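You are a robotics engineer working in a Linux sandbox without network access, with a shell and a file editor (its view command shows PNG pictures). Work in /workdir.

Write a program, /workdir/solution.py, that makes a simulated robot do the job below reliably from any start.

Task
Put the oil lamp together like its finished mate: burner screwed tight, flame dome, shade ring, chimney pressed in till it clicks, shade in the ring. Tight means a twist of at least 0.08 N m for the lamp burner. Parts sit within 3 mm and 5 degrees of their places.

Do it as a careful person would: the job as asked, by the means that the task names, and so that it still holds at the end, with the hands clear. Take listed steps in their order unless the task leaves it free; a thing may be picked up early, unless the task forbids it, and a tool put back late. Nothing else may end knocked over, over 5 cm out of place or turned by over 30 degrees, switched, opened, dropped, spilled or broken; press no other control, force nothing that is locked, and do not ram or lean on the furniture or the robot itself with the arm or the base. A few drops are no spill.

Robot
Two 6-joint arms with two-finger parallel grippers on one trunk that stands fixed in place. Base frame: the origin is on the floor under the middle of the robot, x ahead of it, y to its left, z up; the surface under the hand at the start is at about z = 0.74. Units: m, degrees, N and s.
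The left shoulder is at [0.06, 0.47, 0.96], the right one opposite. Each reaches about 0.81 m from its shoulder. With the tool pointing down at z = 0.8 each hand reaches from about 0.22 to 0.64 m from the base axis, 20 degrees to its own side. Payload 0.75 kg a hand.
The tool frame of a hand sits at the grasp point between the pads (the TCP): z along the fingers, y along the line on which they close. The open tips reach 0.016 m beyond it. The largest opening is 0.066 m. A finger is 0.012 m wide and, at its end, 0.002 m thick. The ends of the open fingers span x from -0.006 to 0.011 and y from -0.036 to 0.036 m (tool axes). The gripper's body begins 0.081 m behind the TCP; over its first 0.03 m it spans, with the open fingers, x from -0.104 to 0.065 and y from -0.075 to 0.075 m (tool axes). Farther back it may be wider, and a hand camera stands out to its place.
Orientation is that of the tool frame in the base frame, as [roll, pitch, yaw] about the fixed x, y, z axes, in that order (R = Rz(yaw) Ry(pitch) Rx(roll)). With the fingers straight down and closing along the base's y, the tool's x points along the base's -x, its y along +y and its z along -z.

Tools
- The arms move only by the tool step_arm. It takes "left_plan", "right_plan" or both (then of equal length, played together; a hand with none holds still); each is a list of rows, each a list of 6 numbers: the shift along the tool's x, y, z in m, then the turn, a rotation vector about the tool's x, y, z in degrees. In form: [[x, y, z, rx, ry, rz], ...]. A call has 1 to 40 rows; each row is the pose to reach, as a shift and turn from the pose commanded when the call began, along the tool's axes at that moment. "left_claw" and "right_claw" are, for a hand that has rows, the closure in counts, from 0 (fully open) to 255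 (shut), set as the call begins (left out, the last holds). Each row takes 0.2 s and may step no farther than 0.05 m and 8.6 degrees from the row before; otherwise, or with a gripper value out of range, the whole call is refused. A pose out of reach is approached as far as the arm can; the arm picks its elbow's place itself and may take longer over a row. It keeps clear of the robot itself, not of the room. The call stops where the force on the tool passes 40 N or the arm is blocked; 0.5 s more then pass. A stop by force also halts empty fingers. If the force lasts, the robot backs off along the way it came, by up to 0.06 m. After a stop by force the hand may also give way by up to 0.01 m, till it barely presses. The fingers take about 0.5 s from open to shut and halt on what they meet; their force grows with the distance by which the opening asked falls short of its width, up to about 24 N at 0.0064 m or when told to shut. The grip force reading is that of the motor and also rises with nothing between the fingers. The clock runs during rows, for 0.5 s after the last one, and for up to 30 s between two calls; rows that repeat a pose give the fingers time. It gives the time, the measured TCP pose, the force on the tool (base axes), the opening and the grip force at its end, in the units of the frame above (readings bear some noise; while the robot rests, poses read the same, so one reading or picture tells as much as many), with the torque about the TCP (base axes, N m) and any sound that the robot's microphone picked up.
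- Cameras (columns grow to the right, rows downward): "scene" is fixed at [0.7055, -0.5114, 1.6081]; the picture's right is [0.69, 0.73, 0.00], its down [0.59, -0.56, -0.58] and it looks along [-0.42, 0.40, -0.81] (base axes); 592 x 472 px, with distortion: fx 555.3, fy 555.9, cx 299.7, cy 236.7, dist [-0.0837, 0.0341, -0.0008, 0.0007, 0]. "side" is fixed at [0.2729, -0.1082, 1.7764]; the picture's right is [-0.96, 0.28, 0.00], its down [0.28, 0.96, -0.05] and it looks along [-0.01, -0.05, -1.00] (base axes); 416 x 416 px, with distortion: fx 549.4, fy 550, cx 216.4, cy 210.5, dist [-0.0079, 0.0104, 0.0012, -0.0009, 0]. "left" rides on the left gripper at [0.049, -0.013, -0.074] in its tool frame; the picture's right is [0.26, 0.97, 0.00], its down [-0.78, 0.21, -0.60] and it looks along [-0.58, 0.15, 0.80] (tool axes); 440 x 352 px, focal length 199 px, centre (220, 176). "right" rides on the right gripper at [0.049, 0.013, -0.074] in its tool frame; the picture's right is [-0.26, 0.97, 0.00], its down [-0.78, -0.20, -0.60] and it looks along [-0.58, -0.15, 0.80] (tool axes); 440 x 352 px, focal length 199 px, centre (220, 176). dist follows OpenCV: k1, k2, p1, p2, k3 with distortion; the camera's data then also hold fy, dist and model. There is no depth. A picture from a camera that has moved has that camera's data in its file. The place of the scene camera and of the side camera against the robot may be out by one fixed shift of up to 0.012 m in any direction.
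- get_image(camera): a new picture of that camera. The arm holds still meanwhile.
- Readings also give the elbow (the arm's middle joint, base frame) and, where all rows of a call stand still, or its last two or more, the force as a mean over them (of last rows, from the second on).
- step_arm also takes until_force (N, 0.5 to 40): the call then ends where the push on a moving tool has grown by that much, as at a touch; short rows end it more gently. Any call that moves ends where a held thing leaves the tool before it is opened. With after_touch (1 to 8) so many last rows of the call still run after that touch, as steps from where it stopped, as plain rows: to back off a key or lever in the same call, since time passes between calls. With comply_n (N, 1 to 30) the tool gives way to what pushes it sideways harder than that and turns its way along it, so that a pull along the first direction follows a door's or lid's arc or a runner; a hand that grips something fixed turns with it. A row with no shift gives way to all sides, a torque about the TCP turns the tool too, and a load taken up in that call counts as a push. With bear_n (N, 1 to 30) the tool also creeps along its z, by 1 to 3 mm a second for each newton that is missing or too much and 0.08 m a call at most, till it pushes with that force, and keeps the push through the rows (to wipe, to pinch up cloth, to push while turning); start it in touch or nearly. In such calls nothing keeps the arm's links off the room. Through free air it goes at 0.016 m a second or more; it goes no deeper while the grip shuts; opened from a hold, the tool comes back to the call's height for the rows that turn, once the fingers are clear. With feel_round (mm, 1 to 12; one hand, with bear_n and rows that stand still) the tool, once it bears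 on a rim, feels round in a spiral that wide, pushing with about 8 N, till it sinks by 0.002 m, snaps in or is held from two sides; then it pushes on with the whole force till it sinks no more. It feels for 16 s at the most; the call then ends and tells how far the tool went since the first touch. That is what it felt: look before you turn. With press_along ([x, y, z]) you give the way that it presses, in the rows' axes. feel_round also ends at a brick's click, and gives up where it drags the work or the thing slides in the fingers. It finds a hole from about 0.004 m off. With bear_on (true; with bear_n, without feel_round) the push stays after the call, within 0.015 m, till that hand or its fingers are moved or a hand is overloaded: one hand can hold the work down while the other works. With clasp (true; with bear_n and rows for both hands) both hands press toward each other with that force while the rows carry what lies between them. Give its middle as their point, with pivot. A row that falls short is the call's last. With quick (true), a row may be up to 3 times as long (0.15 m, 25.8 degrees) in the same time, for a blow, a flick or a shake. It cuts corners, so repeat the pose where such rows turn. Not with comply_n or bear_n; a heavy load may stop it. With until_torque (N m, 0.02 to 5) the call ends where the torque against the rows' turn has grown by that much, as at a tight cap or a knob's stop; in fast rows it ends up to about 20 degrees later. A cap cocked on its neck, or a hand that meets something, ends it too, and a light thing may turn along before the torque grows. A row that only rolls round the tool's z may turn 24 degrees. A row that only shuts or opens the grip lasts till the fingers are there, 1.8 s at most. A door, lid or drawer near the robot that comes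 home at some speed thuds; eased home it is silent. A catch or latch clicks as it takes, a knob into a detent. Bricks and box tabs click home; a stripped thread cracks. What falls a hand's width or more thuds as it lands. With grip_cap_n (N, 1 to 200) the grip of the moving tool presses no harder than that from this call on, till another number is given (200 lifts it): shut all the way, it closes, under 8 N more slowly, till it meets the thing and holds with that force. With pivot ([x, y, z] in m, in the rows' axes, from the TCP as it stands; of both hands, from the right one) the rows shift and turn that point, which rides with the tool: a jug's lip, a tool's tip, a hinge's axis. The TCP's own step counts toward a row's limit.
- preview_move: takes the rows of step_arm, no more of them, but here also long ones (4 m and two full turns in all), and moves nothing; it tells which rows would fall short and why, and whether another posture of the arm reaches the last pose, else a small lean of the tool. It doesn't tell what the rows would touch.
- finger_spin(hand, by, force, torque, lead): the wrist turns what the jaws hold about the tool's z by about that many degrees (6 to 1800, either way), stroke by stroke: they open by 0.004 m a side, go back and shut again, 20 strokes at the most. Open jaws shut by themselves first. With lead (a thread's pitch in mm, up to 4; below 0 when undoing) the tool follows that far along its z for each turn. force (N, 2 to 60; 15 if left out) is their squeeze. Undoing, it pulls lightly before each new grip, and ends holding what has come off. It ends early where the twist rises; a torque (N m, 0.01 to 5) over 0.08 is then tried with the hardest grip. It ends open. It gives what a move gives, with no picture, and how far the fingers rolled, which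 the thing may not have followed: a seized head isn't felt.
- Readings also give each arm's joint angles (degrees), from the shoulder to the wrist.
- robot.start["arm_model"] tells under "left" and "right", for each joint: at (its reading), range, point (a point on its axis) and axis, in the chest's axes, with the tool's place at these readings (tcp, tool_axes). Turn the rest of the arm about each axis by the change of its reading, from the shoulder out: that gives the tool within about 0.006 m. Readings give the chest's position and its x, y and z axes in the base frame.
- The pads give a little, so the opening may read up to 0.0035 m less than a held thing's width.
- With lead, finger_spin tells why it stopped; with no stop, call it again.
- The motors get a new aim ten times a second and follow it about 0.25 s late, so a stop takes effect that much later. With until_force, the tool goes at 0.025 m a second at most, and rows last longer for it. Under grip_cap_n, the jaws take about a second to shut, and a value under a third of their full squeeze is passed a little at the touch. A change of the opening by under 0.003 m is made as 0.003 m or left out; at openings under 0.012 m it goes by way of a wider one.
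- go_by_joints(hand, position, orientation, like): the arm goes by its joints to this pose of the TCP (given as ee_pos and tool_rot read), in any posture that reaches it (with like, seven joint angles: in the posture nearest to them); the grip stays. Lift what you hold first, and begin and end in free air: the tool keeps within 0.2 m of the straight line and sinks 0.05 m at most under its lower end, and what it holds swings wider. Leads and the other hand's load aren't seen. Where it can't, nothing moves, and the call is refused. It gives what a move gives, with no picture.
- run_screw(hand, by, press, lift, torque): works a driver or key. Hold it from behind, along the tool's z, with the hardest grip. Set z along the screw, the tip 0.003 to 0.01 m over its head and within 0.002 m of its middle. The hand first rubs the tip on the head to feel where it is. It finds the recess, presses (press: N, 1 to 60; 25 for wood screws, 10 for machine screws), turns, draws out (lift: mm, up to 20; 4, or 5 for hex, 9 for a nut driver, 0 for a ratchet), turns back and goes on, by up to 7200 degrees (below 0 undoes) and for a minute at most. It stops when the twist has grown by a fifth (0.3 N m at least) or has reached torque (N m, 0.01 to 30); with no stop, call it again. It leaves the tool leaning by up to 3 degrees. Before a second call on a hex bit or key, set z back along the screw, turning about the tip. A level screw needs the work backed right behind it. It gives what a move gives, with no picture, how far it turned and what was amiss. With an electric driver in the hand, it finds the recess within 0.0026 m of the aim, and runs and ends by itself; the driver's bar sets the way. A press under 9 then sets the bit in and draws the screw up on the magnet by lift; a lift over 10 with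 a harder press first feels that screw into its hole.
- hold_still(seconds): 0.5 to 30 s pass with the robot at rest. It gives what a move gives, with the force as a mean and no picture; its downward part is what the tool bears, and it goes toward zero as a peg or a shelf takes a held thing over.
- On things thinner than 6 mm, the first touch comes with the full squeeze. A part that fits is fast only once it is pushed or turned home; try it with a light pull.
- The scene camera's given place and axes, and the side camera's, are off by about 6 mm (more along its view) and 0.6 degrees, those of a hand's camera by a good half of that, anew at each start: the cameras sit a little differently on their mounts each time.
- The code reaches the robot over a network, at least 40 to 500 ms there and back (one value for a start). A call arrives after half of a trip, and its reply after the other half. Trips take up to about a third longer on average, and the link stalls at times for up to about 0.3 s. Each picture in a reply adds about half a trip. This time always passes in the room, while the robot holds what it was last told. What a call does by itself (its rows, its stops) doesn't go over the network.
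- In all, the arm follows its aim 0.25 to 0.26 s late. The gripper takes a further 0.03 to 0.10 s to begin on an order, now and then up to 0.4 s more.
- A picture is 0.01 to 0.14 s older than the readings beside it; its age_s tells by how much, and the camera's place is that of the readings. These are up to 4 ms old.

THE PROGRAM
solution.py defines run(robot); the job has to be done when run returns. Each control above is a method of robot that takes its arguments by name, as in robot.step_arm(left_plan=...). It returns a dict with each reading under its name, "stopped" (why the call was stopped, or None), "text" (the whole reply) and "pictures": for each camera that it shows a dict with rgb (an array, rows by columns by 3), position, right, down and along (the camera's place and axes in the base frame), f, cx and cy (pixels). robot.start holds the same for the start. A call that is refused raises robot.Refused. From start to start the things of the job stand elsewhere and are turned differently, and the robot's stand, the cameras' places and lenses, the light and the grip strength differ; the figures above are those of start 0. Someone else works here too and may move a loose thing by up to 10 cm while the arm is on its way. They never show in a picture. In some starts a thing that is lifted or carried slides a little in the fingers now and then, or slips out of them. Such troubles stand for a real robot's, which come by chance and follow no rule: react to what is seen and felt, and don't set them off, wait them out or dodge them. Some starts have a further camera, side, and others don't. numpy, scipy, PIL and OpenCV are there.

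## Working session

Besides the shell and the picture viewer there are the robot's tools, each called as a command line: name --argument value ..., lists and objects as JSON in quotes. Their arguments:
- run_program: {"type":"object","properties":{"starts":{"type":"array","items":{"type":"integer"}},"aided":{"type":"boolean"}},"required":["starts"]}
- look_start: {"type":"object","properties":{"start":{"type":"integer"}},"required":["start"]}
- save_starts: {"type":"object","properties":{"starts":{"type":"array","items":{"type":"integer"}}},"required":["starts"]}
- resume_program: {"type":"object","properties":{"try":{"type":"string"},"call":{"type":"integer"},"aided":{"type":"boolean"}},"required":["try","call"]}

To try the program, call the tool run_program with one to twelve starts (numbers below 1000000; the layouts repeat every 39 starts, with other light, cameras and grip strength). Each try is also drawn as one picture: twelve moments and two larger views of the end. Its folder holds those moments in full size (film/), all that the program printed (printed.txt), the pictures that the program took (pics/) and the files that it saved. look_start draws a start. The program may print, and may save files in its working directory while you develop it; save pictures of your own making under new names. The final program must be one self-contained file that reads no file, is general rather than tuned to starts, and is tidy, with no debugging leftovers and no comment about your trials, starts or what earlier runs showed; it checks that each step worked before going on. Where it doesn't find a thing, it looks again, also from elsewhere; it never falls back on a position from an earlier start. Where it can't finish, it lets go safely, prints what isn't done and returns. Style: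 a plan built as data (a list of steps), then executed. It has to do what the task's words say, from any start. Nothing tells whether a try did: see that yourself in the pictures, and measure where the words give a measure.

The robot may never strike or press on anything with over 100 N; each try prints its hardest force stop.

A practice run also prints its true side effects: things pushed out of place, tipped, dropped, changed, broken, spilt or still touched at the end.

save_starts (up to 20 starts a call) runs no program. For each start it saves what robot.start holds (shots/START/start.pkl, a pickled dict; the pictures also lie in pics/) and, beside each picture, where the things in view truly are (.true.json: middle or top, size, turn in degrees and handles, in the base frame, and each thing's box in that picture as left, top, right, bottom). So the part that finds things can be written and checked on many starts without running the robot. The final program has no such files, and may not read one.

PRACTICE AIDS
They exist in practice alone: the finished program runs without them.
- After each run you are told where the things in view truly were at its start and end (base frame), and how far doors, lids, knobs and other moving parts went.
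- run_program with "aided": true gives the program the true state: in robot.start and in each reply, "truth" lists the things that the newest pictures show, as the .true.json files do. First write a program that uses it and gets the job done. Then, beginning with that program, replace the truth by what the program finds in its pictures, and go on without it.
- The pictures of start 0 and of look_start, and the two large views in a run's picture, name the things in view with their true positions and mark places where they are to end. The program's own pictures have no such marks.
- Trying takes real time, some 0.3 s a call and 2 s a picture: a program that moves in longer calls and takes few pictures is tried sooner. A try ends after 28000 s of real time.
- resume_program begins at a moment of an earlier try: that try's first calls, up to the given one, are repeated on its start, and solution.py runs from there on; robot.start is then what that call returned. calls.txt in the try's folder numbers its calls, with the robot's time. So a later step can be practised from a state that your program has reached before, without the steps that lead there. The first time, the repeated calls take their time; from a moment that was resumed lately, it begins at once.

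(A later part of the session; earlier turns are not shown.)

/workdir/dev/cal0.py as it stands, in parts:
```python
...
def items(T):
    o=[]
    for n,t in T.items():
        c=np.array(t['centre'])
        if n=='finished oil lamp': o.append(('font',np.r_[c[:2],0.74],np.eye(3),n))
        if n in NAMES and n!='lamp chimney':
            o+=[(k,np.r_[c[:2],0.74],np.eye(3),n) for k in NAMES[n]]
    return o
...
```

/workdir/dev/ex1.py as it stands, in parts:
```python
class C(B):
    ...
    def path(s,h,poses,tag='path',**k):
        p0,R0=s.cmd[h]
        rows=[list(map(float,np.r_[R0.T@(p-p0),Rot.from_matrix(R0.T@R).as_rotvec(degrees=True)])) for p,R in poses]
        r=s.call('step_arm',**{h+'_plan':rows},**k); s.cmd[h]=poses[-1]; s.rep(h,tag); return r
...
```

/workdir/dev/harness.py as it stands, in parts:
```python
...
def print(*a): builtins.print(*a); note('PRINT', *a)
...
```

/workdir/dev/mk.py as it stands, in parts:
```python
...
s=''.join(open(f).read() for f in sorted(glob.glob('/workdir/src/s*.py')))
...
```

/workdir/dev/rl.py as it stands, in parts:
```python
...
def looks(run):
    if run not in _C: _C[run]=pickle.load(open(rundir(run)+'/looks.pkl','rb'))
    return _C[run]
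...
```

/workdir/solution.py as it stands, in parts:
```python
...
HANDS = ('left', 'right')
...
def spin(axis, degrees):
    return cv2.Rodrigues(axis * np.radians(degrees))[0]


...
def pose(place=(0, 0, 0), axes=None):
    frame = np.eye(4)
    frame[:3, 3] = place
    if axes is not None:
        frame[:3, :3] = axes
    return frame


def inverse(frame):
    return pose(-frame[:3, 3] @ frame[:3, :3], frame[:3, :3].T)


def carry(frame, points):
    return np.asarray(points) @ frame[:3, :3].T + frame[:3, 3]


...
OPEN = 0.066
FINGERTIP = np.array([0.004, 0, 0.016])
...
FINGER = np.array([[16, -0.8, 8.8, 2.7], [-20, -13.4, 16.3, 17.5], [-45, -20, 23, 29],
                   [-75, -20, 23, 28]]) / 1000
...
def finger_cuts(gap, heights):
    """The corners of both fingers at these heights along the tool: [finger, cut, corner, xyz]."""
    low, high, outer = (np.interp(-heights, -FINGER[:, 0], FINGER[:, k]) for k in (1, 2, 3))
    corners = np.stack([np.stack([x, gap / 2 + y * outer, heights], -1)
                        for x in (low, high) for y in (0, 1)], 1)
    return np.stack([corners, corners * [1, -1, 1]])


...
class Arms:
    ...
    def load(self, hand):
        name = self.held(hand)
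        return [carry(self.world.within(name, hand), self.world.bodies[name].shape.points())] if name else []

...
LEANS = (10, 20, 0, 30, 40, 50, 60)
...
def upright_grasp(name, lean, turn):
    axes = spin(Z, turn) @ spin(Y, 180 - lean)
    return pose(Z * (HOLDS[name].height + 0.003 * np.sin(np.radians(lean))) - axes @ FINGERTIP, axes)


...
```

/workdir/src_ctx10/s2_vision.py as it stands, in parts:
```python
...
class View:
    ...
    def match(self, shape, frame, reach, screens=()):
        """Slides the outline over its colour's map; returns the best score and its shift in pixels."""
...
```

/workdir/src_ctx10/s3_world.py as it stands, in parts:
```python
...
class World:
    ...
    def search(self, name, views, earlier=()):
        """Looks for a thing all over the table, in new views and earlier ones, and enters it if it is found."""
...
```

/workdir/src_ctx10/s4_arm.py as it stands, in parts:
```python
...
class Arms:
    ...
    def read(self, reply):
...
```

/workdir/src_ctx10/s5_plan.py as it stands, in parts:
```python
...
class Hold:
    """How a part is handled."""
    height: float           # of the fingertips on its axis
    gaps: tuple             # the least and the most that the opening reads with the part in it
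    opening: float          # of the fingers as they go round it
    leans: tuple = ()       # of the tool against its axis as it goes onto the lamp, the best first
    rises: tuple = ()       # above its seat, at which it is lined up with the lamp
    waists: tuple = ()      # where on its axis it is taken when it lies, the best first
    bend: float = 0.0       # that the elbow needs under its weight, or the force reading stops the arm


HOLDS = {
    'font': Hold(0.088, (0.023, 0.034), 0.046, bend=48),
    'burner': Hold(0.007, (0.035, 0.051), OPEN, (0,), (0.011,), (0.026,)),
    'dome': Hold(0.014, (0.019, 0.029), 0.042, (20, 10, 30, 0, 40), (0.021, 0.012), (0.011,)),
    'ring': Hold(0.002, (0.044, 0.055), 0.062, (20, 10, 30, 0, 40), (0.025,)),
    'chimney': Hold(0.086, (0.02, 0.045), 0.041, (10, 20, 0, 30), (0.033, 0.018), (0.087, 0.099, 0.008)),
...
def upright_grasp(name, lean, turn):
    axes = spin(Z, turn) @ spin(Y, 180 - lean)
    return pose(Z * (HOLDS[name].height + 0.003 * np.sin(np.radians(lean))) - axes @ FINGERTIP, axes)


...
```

View /workdir/runs/048_start122/film.png

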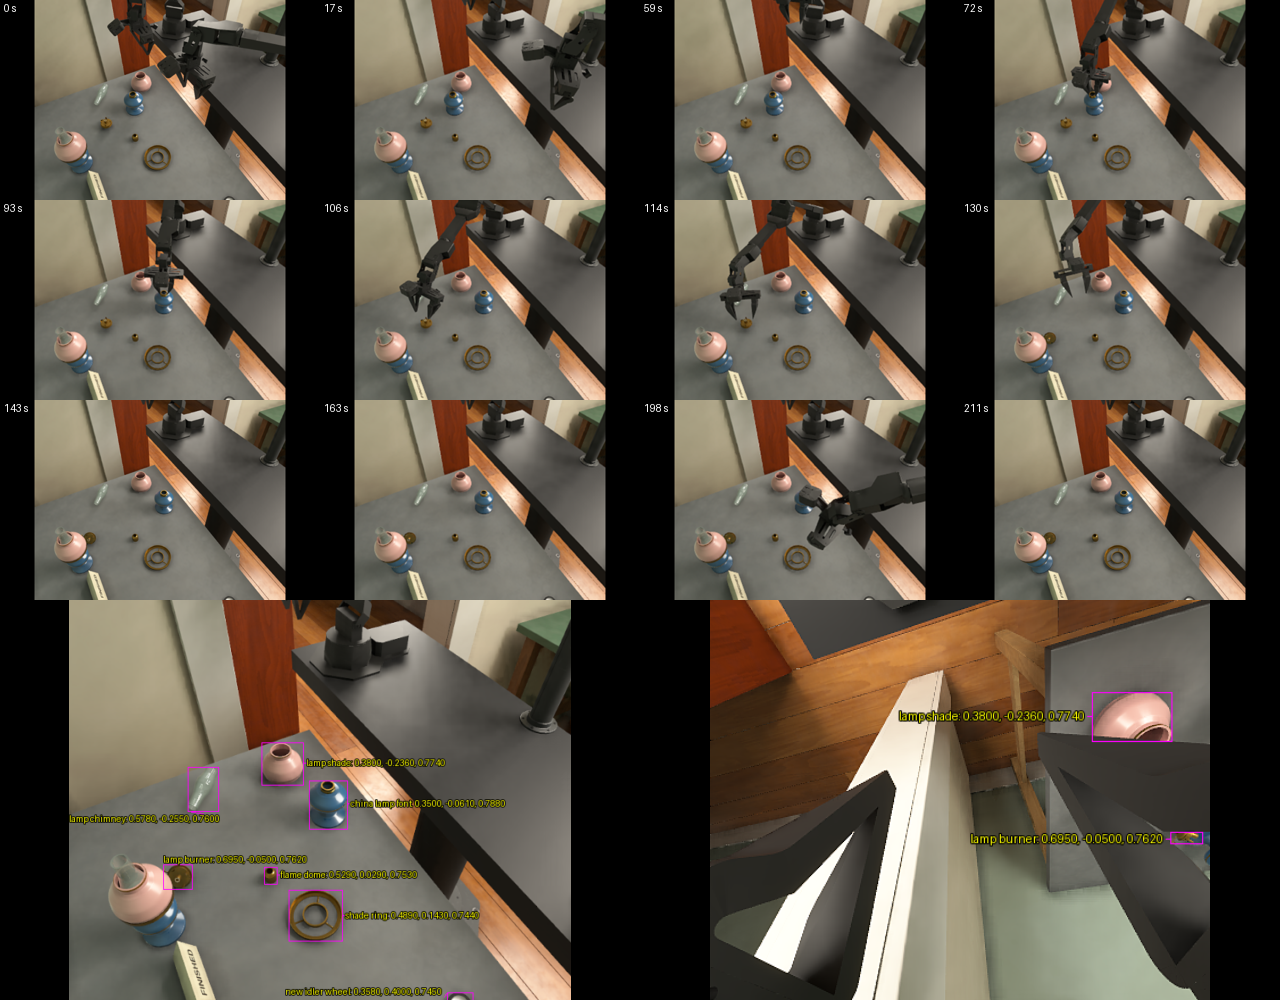

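```bash
cd /workdir && python3 - <<'E'
import cv2,numpy as np
n=['047_right','049_right','051_right','054_right','059_right','073_left']
ims=[cv2.imread(f'runs/048_start122/pics/{k}.png') for k in n]
for i,k in zip(ims,n): cv2.putText(i,k,(5,18),0,0.6,(0,255,255),2)
cv2.imwrite('out/f122.png',np.vstack([np.hstack(ims[:3]),np.hstack(ims[3:])]))
E
cat runs/048_start122/pics/054_right.json | head -c 600; echo; grep -h -B3 -A3 "not between the fingers" runs/046_start5/log.txt | cut -c1-260 | tail -20
```

```text
{"position": [0.5651, -0.1526, 0.8441], "right": [-0.8322, 0.5515, 0.0564], "down": [0.264, 0.3046, 0.9152], "along": [0.4876, 0.7765, -0.3991], "f": 198.6, "cx": 220.0, "cy": 176.0, "age_s": 0.053}
#19 71.8s step r n=3 {'right_claw': 255} [ 467.8 -111.3  844.5] gap 28.3 F [-9.3, -6.6, 2.2] [0.14, -0.51, 0.05]
#20 look right fo:0.89/0.8/0 ma:0.97/0.7/0 ch:0.97/0.3/1 | err fo[-2.9 -1.   0.3]t0.3/0 ch[-3.5 -1.6  0.5]
#21 74.4s step r n=9  [ 468.1 -111.4  882.1] gap 0.0 F [-3.5, -3.0, -0.9] [0.17, -0.27, 0.02] stopped in row 6 (right hand): the held thing left the tool; the commanded pose is now the measured one
PRINT Trouble when I came to stand the font within reach: the font is not between the fingers.
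>> recover
#22 76.0s step r n=3 {'right_claw': 31} [ 468.3 -111.2  882. ] gap 57.8 F [-2.9, -2.8, -1.1] [0.13, -0.28, 0.0]
#23 78.4s step r n=9  [ 470.6 -110.5  945. ] gap 57.8 F [0.1, 0.1, -4.5] [0.3, -0.12, 0.01]
--
#48 118.8s step r n=3 {'right_claw': 255} [604.8 -84.2 765.9] gap 46.5 F [8.8, 4.3, -5.8] [-0.18, 0.12, 0.09]
#49 look right bu:0.92/0.7/2 ma:0.86/0.5/1 do:0.92/0.2/0 | err do[-2.  -1.1  0.5] bu[-1.8  0.1  0.3]t0.9/0
#50 121.4s step r n=10  [603.7 -84.7 797. ] gap 0.0 F [11.3, 6.7, -0.6] [-0.21, 0.18, 0.1] stopped in row 6 (right hand): the held thing left the tool; the commanded pose is now the measured one
PRINT Trouble when I came to screw the burner tight: the burner is not between the fingers.
>> recover
#51 123.1s step r n=3 {'right_claw': 31} [603.6 -84.7 797.2] gap 58.0 F [-5.5, -2.4, -1.1] [0.03, -0.33, -0.09]
#52 125.5s step r n=9  [607.9 -82.3 865.4] gap 58.0 F [1.4, 1.0, -6.1] [0.21, -0.23, -0.11]
```

View /workdir/out/f122.png

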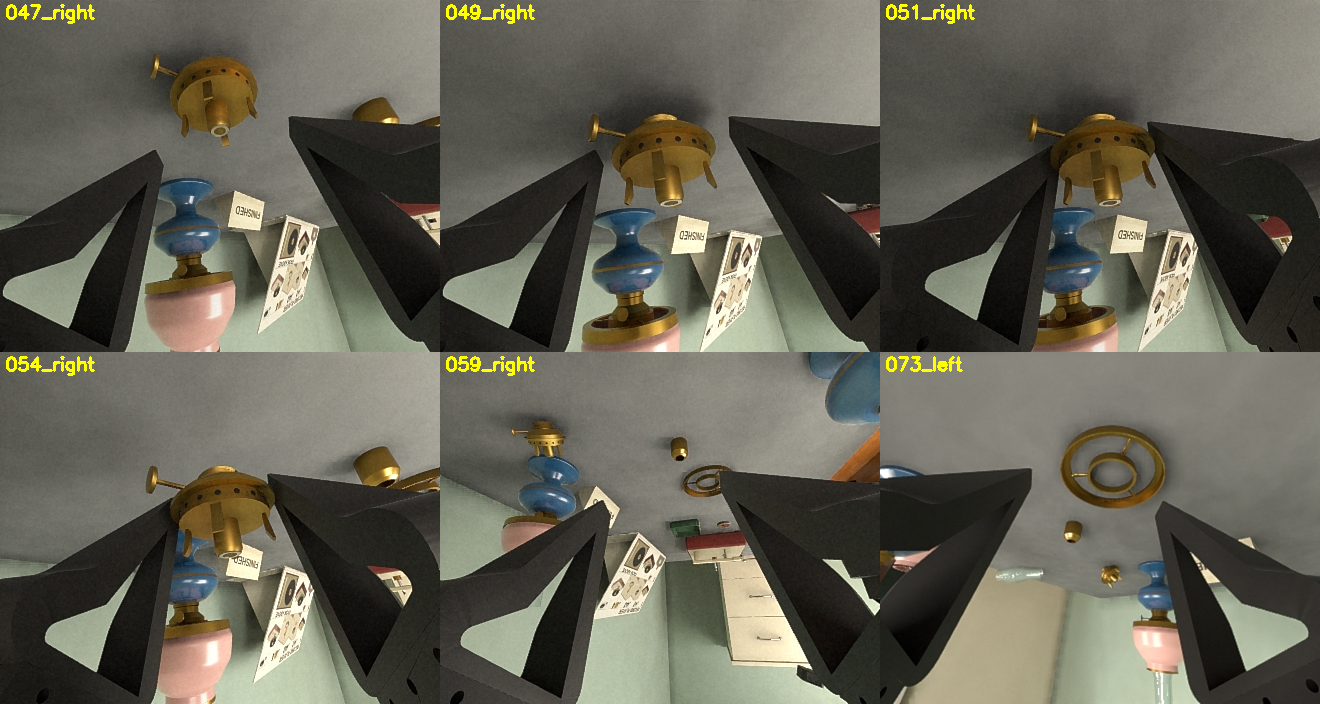

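```bash
cd /workdir && cat > dev/slips.py <<'E'
"""slips.py prefixes: picks by part and lean, and which were lost"""
import sys,glob,re,collections
tab=collections.defaultdict(lambda:[0,0]); 
for pre in sys.argv[1:]:
  for d in sorted(glob.glob(f'/workdir/runs/{pre}*')):
    try: L=open(d+'/log.txt').read().split('\n')
    except FileNotFoundError: continue
    cur=None; held=None; out=[]; n=0
    for i,l in enumerate(L):
        m=re.match(r">> pick (\w+) \('(\w+)', [\d.]+, (\d+)",l)
        if m: cur=(m[1],int(m[3]))
        if "_claw': 255" in l and cur:
            held=cur; cur=None; tab[held][0]+=1; n=0; z0=float(re.search(r'\[\s*[-\d.]+\s+[-\d.]+\s+([\d.]+)',l)[1]); g0=re.search(r'gap ([\d.]+)',l)[1]
        elif re.match(r'#\d+ [\d.]+s',l) and held: n+=1; last=l
        if l.startswith('>> leave'): held=None
        if 'not between' in l and held:
            tab[held][1]+=1; z=float(re.search(r'\[\s*[-\d.]+\s+[-\d.]+\s+([\d.]+)',last)[1]) if n else z0
            out.append(f'{held[0]}@{held[1]} g{g0} call+{n} rise{z-z0:.0f}'); held=None
    if out: print(d.split('/')[-1],out)
for n in ('font','burner','dome','ring','chimney','shade'):
    print(n,{k[1]:f'{v[1]}/{v[0]}' for k,v in sorted(tab.items()) if k[0]==n})
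E
python3 dev/slips.py 031 032 033 037 044 046
```

```text
031_start18 ['burner@0 g46.3 call+1 rise38', 'chimney@75 g26.3 call+2 rise192']
032_start21 ['ring@20 g46.5 call+1 rise38', 'chimney@20 g25.6 call+1 rise42', 'shade@20 g48.7 call+1 rise37']
032_start23 ['chimney@67 g26.5 call+1 rise37']
032_start28 ['shade@20 g48.6 call+2 rise108']
032_start31 ['ring@10 g46.4 call+1 rise40']
032_start32 ['chimney@10 g25.7 call+2 rise99', 'shade@10 g48.4 call+1 rise37']
037_start64 ['chimney@10 g25.9 call+2 rise126']
037_start88 ['chimney@87 g26.0 call+1 rise40']
044_start107 ['chimney@67 g26.6 call+2 rise83', 'chimney@10 g25.5 call+1 rise38']
044_start108 ['burner@30 g46.4 call+1 rise38', 'ring@20 g46.5 call+2 rise103']
046_start100 ['ring@20 g46.4 call+1 rise42']
046_start5 ['font@10 g28.3 call+1 rise38', 'burner@30 g46.5 call+1 rise31']
font {10: '1/3', 20: '0/4', 30: '0/3', 40: '0/4'}
burner {0: '1/66', 10: '0/15', 20: '0/1', 30: '2/6', 39: '0/1'}
dome {10: '0/9', 20: '0/52', 30: '0/5', 40: '0/3'}
ring {10: '1/6', 20: '3/70', 30: '0/11'}
chimney {10: '3/63', 20: '1/6', 59: '0/3', 60: '0/1', 67: '2/20', 68: '0/25', 75: '1/11', 76: '0/10', 87: '1/3', 97: '0/2', 98: '0/4', 112: '0/7', 113: '0/3', 127: '0/2', 128: '0/1'}
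shade {10: '1/3', 20: '2/61', 30: '0/6'}
```

```bash
cd /workdir && python3 - <<'E'
import sys; sys.path.insert(0,'/workdir')
from solution import *
contact={'burner':0.016,'dome':None,'ring':None}
for lean in LEANS:
    g=upright_grasp('burner',lean,0); p=carry(inverse(g),Z*0.016)
    lo,hi=(np.interp(-p[2],-FINGER[:,0],FINGER[:,k]) for k in (1,2))
    tips=carry(g,finger_cuts(0.048,np.array([0.016,0.0,-0.02])).reshape(-1,3))
    print(lean,'flange in tool',(p*1e3).round(1),'from tip',round(16-p[2]*1e3,1),'pad x',round(lo*1e3,1),round(hi*1e3,1),'lowest',round(tips[:,2].min()*1e3,1))
E
tail -30 runs/048_start120/calls.txt | head -3; cat runs/048_start120/printed.txt
```

```text
10 flange in tool [2.5 0.  7.6] from tip 8.4 pad x -3.7 10.5 lowest 6.7
20 flange in tool [1.3 0.  8.5] from tip 7.5 pad x -3.4 10.4 lowest 6.4
0 flange in tool [4. 0. 7.] from tip 9.0 pad x -4.0 10.7 lowest 7.0
30 flange in tool [0.3 0.  9.5] from tip 6.5 pad x -3.1 10.2 lowest 6.1
40 flange in tool [-0.5  0.  10.6] from tip 5.4 pad x -2.7 9.9 lowest 5.8
50 flange in tool [-1.1  0.  11.7] from tip 4.3 pad x -2.3 9.7 lowest 5.6
60 flange in tool [-1.5  0.  12.8] from tip 3.2 pad x -1.9 9.5 lowest 5.4
187 392.4 s get_image
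188 395.2 s step_arm
189 395.3 s get_image
Trouble when I came to set the shade in the ring: there is no clear way for the arm.
The lamp is put together.
```

```bash
cd /workdir && cat > dev/slid.py <<'E'
"""how far each part slid in the fingers during the first lift (by the truth), and what came next"""
import sys,glob,pickle,re
sys.path.insert(0,'/workdir')
from solution import *
rows=[]
for pre in sys.argv[1:]:
  for d in sorted(glob.glob(f'/workdir/runs/{pre}*')):
    try: looks,calls=pickle.load(open(d+'/looks.pkl','rb'))
    except Exception as e: continue
    C={c[0]:c for c in calls}; Lk={l[0]:l for l in looks}
    for n,name,k,r in calls:
        h=next((h for h in HANDS if k.get(h+'_claw')==255),None)
        if not h or n+1 not in Lk or n+3 not in Lk: continue
        a,b=Lk[n+1],Lk[n+3]
        part=next((p for p,(par,_) in a[3]['bodies'].items() if par==h),None)
        if not part or part not in a[4] or part not in b[4] or C[n+2][3][h+'_finger_gap']<0.01: continue
        up=np.array(C[n+2][3][h+'_ee_pos'])-r[h+'_ee_pos']
        if up[2]<0.02: continue
        mv=np.array(b[4][part]['centre'])-a[4][part]['centre']
        nxt=[C[m][3][h+'_finger_gap'] for m in range(n+4,n+8) if m in C and C[m][1]!='get_image' and not any('claw' in x for x in C[m][2])]
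        rows.append((d.split('/')[-1],n,part,((mv-up)*1e3).round(1),a[4][part]['tilt'],b[4][part]['tilt'],bool(nxt and min(nxt)<0.005)))
print(len(rows))
for r in rows:
    if abs(r[3][2])>2.2 or r[-1] or abs(r[4]-r[5])>3: print(*r)
E
python3 dev/slid.py 031 032 033 037 044 046
```

```text
467
031_start18 151 chimney [ 0.9  0.4 -0.5] 97 97 True
032_start28 196 shade [ 0.3 -0.7 -1.1] 0 0 True
032_start32 208 chimney [-1.3  0.  -2.3] 97 93 False
032_start32 231 chimney [0.3 0.  0.3] 0 0 True
037_start64 170 chimney [ 0.1 -0.1 -0.6] 0 0 True
037_start64 189 chimney [ 1.6  0.2 -9.5] 99 112 False
044_start107 136 chimney [-0.7 -1.1 -1.5] 97 97 True
044_start107 191 chimney [ -2.7  -2.8 -17.7] 0 2 False
044_start108 167 ring [-0.5  0.6 -0.4] 0 0 True
```

```bash
cd /workdir && python3 - <<'E'
p='src/s5_plan.py'; s=open(p).read()
def rep(a,b):
    global s
    assert s.count(a)==1,a; s=s.replace(a,b)
rep("""    height: float           # of the fingertips on its axis
""","""    height: float           # on its axis, at which the fingers take it
""")
rep("""    bend: float = 0.0       # that the elbow needs under its weight, or the force reading stops the arm
""","""    bend: float = 0.0       # that the elbow needs under its weight, or the force reading stops the arm
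    depth: float = 0.0      # behind the fingertips, at which the pads meet it if it is held by a thin flange
""")
rep("'burner': Hold(0.007, (0.035, 0.051), OPEN, (0,), (0.011,), (0.026,)),","'burner': Hold(0.016, (0.035, 0.051), OPEN, (0,), (0.011,), (0.026,), depth=0.009),")
rep("""    axes = spin(Z, turn) @ spin(Y, 180 - lean)
    return pose(Z * (HOLDS[name].height + 0.003 * np.sin(np.radians(lean))) - axes @ FINGERTIP, axes)
""","""    hold, axes = HOLDS[name], spin(Z, turn) @ spin(Y, 180 - lean)
    height = hold.height + (-0.002 if hold.depth else 0.003) * np.sin(np.radians(lean))
    return pose(Z * height - axes @ (FINGERTIP - Z * hold.depth), axes)
""")
open(p,'w').write(s)
E
python3 dev/mk.py final; grep -n "\.height" solution.py | grep -i hold; python3 - <<'E'
import sys; sys.path.insert(0,'/workdir')
from solution import *
for lean in LEANS:
    g=upright_grasp('burner',lean,0); p=carry(inverse(g),Z*0.016)
    lo,hi=(np.interp(-p[2],-FINGER[:,0],FINGER[:,k]) for k in (1,2))
    tips=carry(g,finger_cuts(0.048,np.array([0.016,0.0,-0.02])).reshape(-1,3))
    print(lean,'flange in tool',(p*1e3).round(1),'from tip',round(16-p[2]*1e3,1),'pad x',round(lo*1e3,1),round(hi*1e3,1),'lowest',round(tips[:,2].min()*1e3,1))
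E
cat dev/t_plan.py; nproc
```

```text
1273:    height = hold.height + (-0.002 if hold.depth else 0.003) * np.sin(np.radians(lean))
10 flange in tool [3.9 0.  6.7] from tip 9.3 pad x -4.1 10.7 lowest 6.0
20 flange in tool [3.8 0.  6.4] from tip 9.6 pad x -4.2 10.8 lowest 5.2
0 flange in tool [4. 0. 7.] from tip 9.0 pad x -4.0 10.7 lowest 7.0
30 flange in tool [3.5 0.  6.1] from tip 9.9 pad x -4.3 10.9 lowest 4.8
40 flange in tool [3.2 0.  6. ] from tip 10.0 pad x -4.3 10.9 lowest 4.7
50 flange in tool [2.8 0.  6. ] from tip 10.0 pad x -4.3 10.9 lowest 5.0
60 flange in tool [2.5 0.  6.1] from tip 9.9 pad x -4.3 10.9 lowest 5.6
"""plans every layout from the truth"""
from ld import *
globals().update(load('s1_base.py','s2_vision.py','s3_world.py','s4_arm.py','s5_plan.py'))
import tr
np.set_printoptions(linewidth=200,suppress=True,precision=2)
class R: pass
def setup(i):
    r=R(); r.start=tr.load(i); a=Arms(r); w=a.world; T=tr.truth(i)
    for h in HANDS: w.joints[h]=PARKED.copy()
    for n,t in TRUE.items():
        if t not in T: continue
        t=T[t]; c=np.array(t['centre'])
        if n=='chimney': w.put(n,None,resting(SHAPES[n],RESTS[n][0],c,HEAD[i]),ON_TABLE)
        else: w.put(n,None,pose([c[0],c[1],TABLE]),ON_TABLE)
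    w.stood=[w.middle(n)[:2] for n in w.bodies]
    for c in a.cameras: w.joints={h:np.delete(r.start[h+'_joint angles'],2) for h in HANDS}; w.map_table(w.view(c,r.start['pictures'][c])); w.joints={h:PARKED.copy() for h in HANDS}
    if 'mate' in w.bodies:
        for part,kind in MATE_PARTS.items(): w.put(part,'mate',pose(Z*SEAT[kind]),spread(.5,.3))
    return a,w,Planner(w)
import os
if os.path.exists('/workdir/out/head.pkl'): HEAD=pickle.load(open('/workdir/out/head.pkl','rb'))
else:
    import t_start; HEAD={}
    for i in range(39):
        st=tr.load(i); st,w,V=t_start.start(i,[c for c in('scene','side') if c in st['pictures']])
        HEAD[i]=heading_of(w.frame('chimney')[:3,2]) if w.search('chimney',V) else 0.0
    pickle.dump(HEAD,open('/workdir/out/head.pkl','wb'))
def lean(way): return round(lean_of(way.grasp))
for i in eval(sys.argv[1]):
    NAME='font'; t0=time.time(); a,w,p=setup(i); o=[]
    def move(n,way,shun=None):
        if way.cost==np.inf: o.append(f'{n[:2]}:STUCK'); return False
        put=p.onto_table(way.hand,n,way.grasp,p.places(way.hand,n,shun)); w.lay(n,put.frame,ON_TABLE)
        o.append(f'{n[:2]}>{way.hand[0]}{lean(way)}({way.cost:.1f}){w.middle(n)[:2]}'+('L' if w.tilt(n)>20 else '')); return True
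    if p.font_should_move(): move('font',p.relay('font'))
    for n in('burner','dome','ring','chimney','shade'):
        NAME=n
        if n not in w.bodies: o.append(n+'?'); continue
        for k in range(4):
            way,straight=p.route(n)
            if way.cost==np.inf:
                b=p.blocker(n)
                if b is None or not move(b,p.relay(b,w.middle(b)),w.middle(b)): o.append(n+':STUCK'); break
            elif straight: o.append(f'{n[:2]}:{way.hand[0]}{lean(way)}({way.cost:.1f})'); break
            else: move(n,way)
        w.put(n,'font',pose(Z*SEAT[n]),spread(1,1))
    vp=cheapest(p.viewpoint(h,carry(w.frame('font'),Z*0.13)) for h in HANDS); print(i,' '.join(o),f'vp{vp.cost:.1f} {time.time()-t0:.0f}s',flush=True)
2
```

```bash
cd /workdir && python3 - <<'E'
p='src/s5_plan.py'; s=open(p).read()
a="    height = hold.height + (-0.002 if hold.depth else 0.003) * np.sin(np.radians(lean))\n"
b="    height = hold.height if hold.depth else hold.height + 0.003 * np.sin(np.radians(lean))\n"
assert s.count(a)==1; open(p,'w').write(s.replace(a,b))
E
cd dev && (timeout 560 python3 t_plan.py "range(0,39,2)" > ../out/pa.txt 2>&1 & timeout 560 python3 t_plan.py "range(1,39,2)" > ../out/pb.txt 2>&1; wait); cat ../out/pa.txt ../out/pb.txt | sort -n | cut -c1-200
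```

```text
0 bu:r0(0.4) do:r20(0.6) ri:r20(0.6) ch>r76(1.8)[ 0.31 -0.12] ch:r10(0.3) sh:r20(0.4) vp0.2 10s
1 bu:r0(0.5) do:r20(0.5) ri>l20(1.7)[0.33 0.04] ri:r20(0.3) ch>r-97(4.8)[ 0.55 -0.36]L ch>r-68(1.6)[ 0.55 -0.36] ch:r10(0.3) sh:r20(0.5) vp0.1 14s
2 bu:r0(0.5) do:r20(0.7) ri:l20(0.6) ch>r-68(1.3)[ 0.35 -0.28] ch:r10(0.2) sh:r20(0.3) vp0.1 15s
3 bu:r0(0.6) do:r10(0.4) ri:r20(0.9) ch>r76(2.2)[ 0.43 -0.16] ch:r10(0.2) sh:r20(0.7) vp0.1 13s
4 bu:r0(0.7) do:r20(0.5) ri>l40(4.9)[0.35 0.  ] ri:r20(0.3) ch>r-68(1.5)[ 0.41 -0.38] ch:r10(0.3) sh:r20(0.5) vp0.1 9s
5 fo>r10(4.8)[ 0.35 -0.06] bu>r30(2.8)[ 0.49 -0.14] bu:r0(0.5) do:l20(0.7) ri:l20(0.4) ch>r113(4.3)[ 0.53 -0.26]L ch>r-68(1.8)[ 0.53 -0.26] ch:r10(0.3) sh:r20(0.5) vp0.1 53s
6 bu:r0(0.4) do:r20(0.6) ri:r20(0.3) ch>r76(1.8)[ 0.43 -0.12] ch:r10(0.3) sh:r20(0.4) vp0.1 12s
7 bu>r20(2.0)[ 0.47 -0.14] bu:r0(0.5) do:r20(0.6) ri:r20(0.4) ch>l68(1.8)[ 0.33 -0.02] ch:r10(0.3) sh:r20(0.6) vp0.1 9s
8 bu:r0(0.5) do:r10(0.6) ri:l20(0.4) ch>r98(3.8)[ 0.41 -0.2 ]L ch>r76(1.4)[ 0.49 -0.22] ch:r10(0.3) sh:r20(0.6) vp0.2 22s
9 bu:r0(1.3) do:r10(0.7) ri:l20(0.7) ch>r76(2.9)[ 0.55 -0.26] ch:r10(0.3) sh:r20(0.5) vp0.2 9s
10 bu>r20(2.5)[ 0.51 -0.14] bu:r0(0.6) do:l20(0.3) ri:l20(0.6) ch>r-97(3.6)[ 0.45 -0.22]L ch>r-68(1.4)[ 0.45 -0.22] ch:r10(0.3) sh:r20(0.6) vp0.1 17s
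11 fo>r30(14.9)[ 0.41 -0.04] bu:r0(1.2) ch>r98(5.1)[ 0.53 -0.3 ]L do:r40(2.0) ri:l20(0.5) ch>r76(1.8)[ 0.53 -0.28] ch:r10(0.3) sh:r20(0.6) vp0.1 27s
12 bu:r0(0.6) do:l30(2.0) ri:l20(0.4) ch>r-68(2.0)[ 0.45 -0.2 ] ch:r20(0.5) sh:r30(0.7) vp0.2 4s
13 bu:r0(0.8) do:r10(0.5) ri:r30(1.6) ch>r68(2.4)[ 0.55 -0.3 ] ch:r10(0.3) sh:r20(0.5) vp0.2 10s
14 bu>l10(1.8)[0.31 0.  ] bu:r0(0.5) do:r10(0.5) ri:r20(0.3) ch>r76(2.8)[ 0.51 -0.3 ] ch:r10(0.3) sh:r30(0.6) vp0.1 11s
15 bu>l10(1.6)[0.29 0.04] bu:r0(0.6) do:r20(0.8) ri:l20(0.5) ch>r113(6.1)[ 0.31 -0.22]L ch>r68(1.7)[ 0.35 -0.22] ch:r10(0.3) sh:r20(0.4) vp0.1 21s
16 bu:r0(0.5) do:r20(1.0) ri>l10(2.7)[0.31 0.1 ] ri:r20(0.5) ch>r-68(2.0)[ 0.41 -0.04] ch:r10(0.3) sh:r20(0.5) vp0.2 12s
17 bu>r30(2.7)[ 0.53 -0.34] bu:r0(0.5) do:r20(0.5) ri>l20(2.6)[0.33 0.1 ] ri:r20(0.5) ch>r-68(1.5)[ 0.39 -0.32] ch:r10(0.3) sh:r20(0.3) vp0.2 12s
18 bu:r0(0.7) do:r20(0.6) ri:r20(0.3) ch>r76(1.3)[ 0.47 -0.44] ch:r10(0.2) sh:r20(0.4) vp0.1 6s
19 fo>l10(4.9)[0.37 0.  ] bu:r0(0.5) do:r30(1.3) ri:l20(0.6) ch>r-128(4.7)[ 0.41 -0.2 ]L ch>r-68(1.6)[ 0.41 -0.28] ch:r10(0.3) sh:r20(0.3) vp0.1 25s
20 bu:r0(0.4) do:r20(0.5) ri:l20(0.4) ch>r-68(2.2)[ 0.45 -0.22] ch:r10(0.3) sh:r20(0.6) vp0.1 11s
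21 bu>r30(2.6)[ 0.35 -0.26] bu:r0(0.4) do:r20(0.8) ri>l20(3.3)[0.47 0.02] ri:r20(0.7) ch>l68(2.5)[0.33 0.1 ] ch:r20(0.5) sh:r20(0.3) vp0.1 12s
22 bu:r0(0.4) do:r20(0.4) ri:r20(0.5) ch>r-68(2.0)[ 0.39 -0.22] ch:r10(0.3) sh:r20(0.6) vp0.2 10s
23 bu>r10(4.3)[ 0.31 -0.04] bu:l0(0.9) do:r20(0.6) ri:l20(1.0) ch>r68(1.6)[ 0.51 -0.34] ch:r20(0.5) sh:r30(0.8) vp0.1 7s
24 bu>l10(1.4)[0.33 0.02] bu:r0(0.6) do:r20(0.3) ri:l30(1.9) ch>r-68(2.6)[ 0.55 -0.22] ch:r10(0.3) sh:r20(0.4) vp0.1 13s
25 bu:r0(1.4) do:r20(0.6) ri:l30(0.9) ch>r76(1.6)[ 0.33 -0.18] ch:r10(0.3) sh:r20(0.6) vp0.1 10s
26 bu:r0(0.8) do:r20(0.4) ri:l20(0.8) ch>r-113(4.0)[ 0.41 -0.38]L ch>r68(1.5)[ 0.49 -0.36] ch:r10(0.2) sh:r20(0.4) vp0.1 12s
27 bu>r30(2.8)[ 0.55 -0.24] bu:r0(0.5) do:r30(1.1) ri:l30(1.3) ch>l76(3.5)[0.33 0.02] ch:r10(0.3) sh:r20(0.5) vp0.1 11s
28 bu:r0(1.1) do:r20(0.6) ri:r20(0.4) ch>r76(1.7)[ 0.33 -0.08] ch:r10(0.3) sh:r20(0.6) vp0.2 9s
29 bu:r0(0.5) do:r20(0.7) ri:r30(1.1) ch>r68(1.3)[ 0.47 -0.44] ch:r10(0.3) sh:r20(0.5) vp0.2 7s
30 bu>r20(2.2)[ 0.55 -0.3 ] bu:r0(0.5) do:r20(0.7) ri:r20(0.4) ch>r-97(4.1)[ 0.37 -0.04]L ch>r-68(1.9)[ 0.53 -0.3 ] ch:r10(0.3) sh:r20(0.6) vp0.2 24s
31 fo>r20(4.4)[ 0.49 -0.36] bu:r0(0.5) do:r20(0.4) ri>l10(3.5)[0.31 0.14] ri:r20(1.2) ch>r-68(1.3)[ 0.35 -0.18] ch:r10(0.2) sh:r20(0.3) vp0.1 34s
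32 fo>l40(7.1)[ 0.35 -0.02] bu:l0(0.5) do:r20(0.4) ri:l20(0.3) ch>r128(5.3)[ 0.35 -0.3 ]L ch>r-68(1.7)[ 0.35 -0.3 ] ch:r10(0.2) sh:r20(0.3) vp0.1 19s
33 fo>r20(4.2)[ 0.45 -0.22] bu:r0(0.5) do:r20(0.4) ri>l20(2.2)[0.43 0.  ] ri:r20(0.3) ch>r68(3.8)[ 0.45 -0.38] ch:r10(0.2) sh:r20(0.3) vp0.2 10s
34 bu:r0(1.0) do:r10(0.5) ri>l20(1.4)[0.33 0.04] ri:r20(0.3) ch>r68(1.3)[ 0.37 -0.3 ] ch:r10(0.2) sh:r20(0.3) vp0.1 10s
35 bu:r0(0.5) do:r20(0.7) ri:r20(0.3) ch>r68(1.6)[ 0.47 -0.22] ch:r20(0.5) sh:r20(0.6) vp0.1 8s
36 bu:r0(0.8) do:r20(0.5) ri>l10(1.2)[0.33 0.06] ri:r20(0.3) ch>r-68(1.4)[ 0.49 -0.24] ch:r10(0.2) sh:r20(0.5) vp0.2 10s
37 bu:r0(0.4) do:r20(0.8) ri:r20(0.4) ch>r76(2.9)[ 0.33 -0.06] ch:r10(0.3) sh:r20(0.5) vp0.1 11s
38 bu:r0(0.5) do:r20(0.6) ri:r20(1.0) ch>r-97(3.8)[ 0.45 -0.36]L ch>r-68(1.4)[ 0.45 -0.36] ch:r10(0.2) sh:r20(0.6) vp0.2 17s
```

```bash
cd /workdir && python3 dev/mk.py
```

```text
(no output)
```

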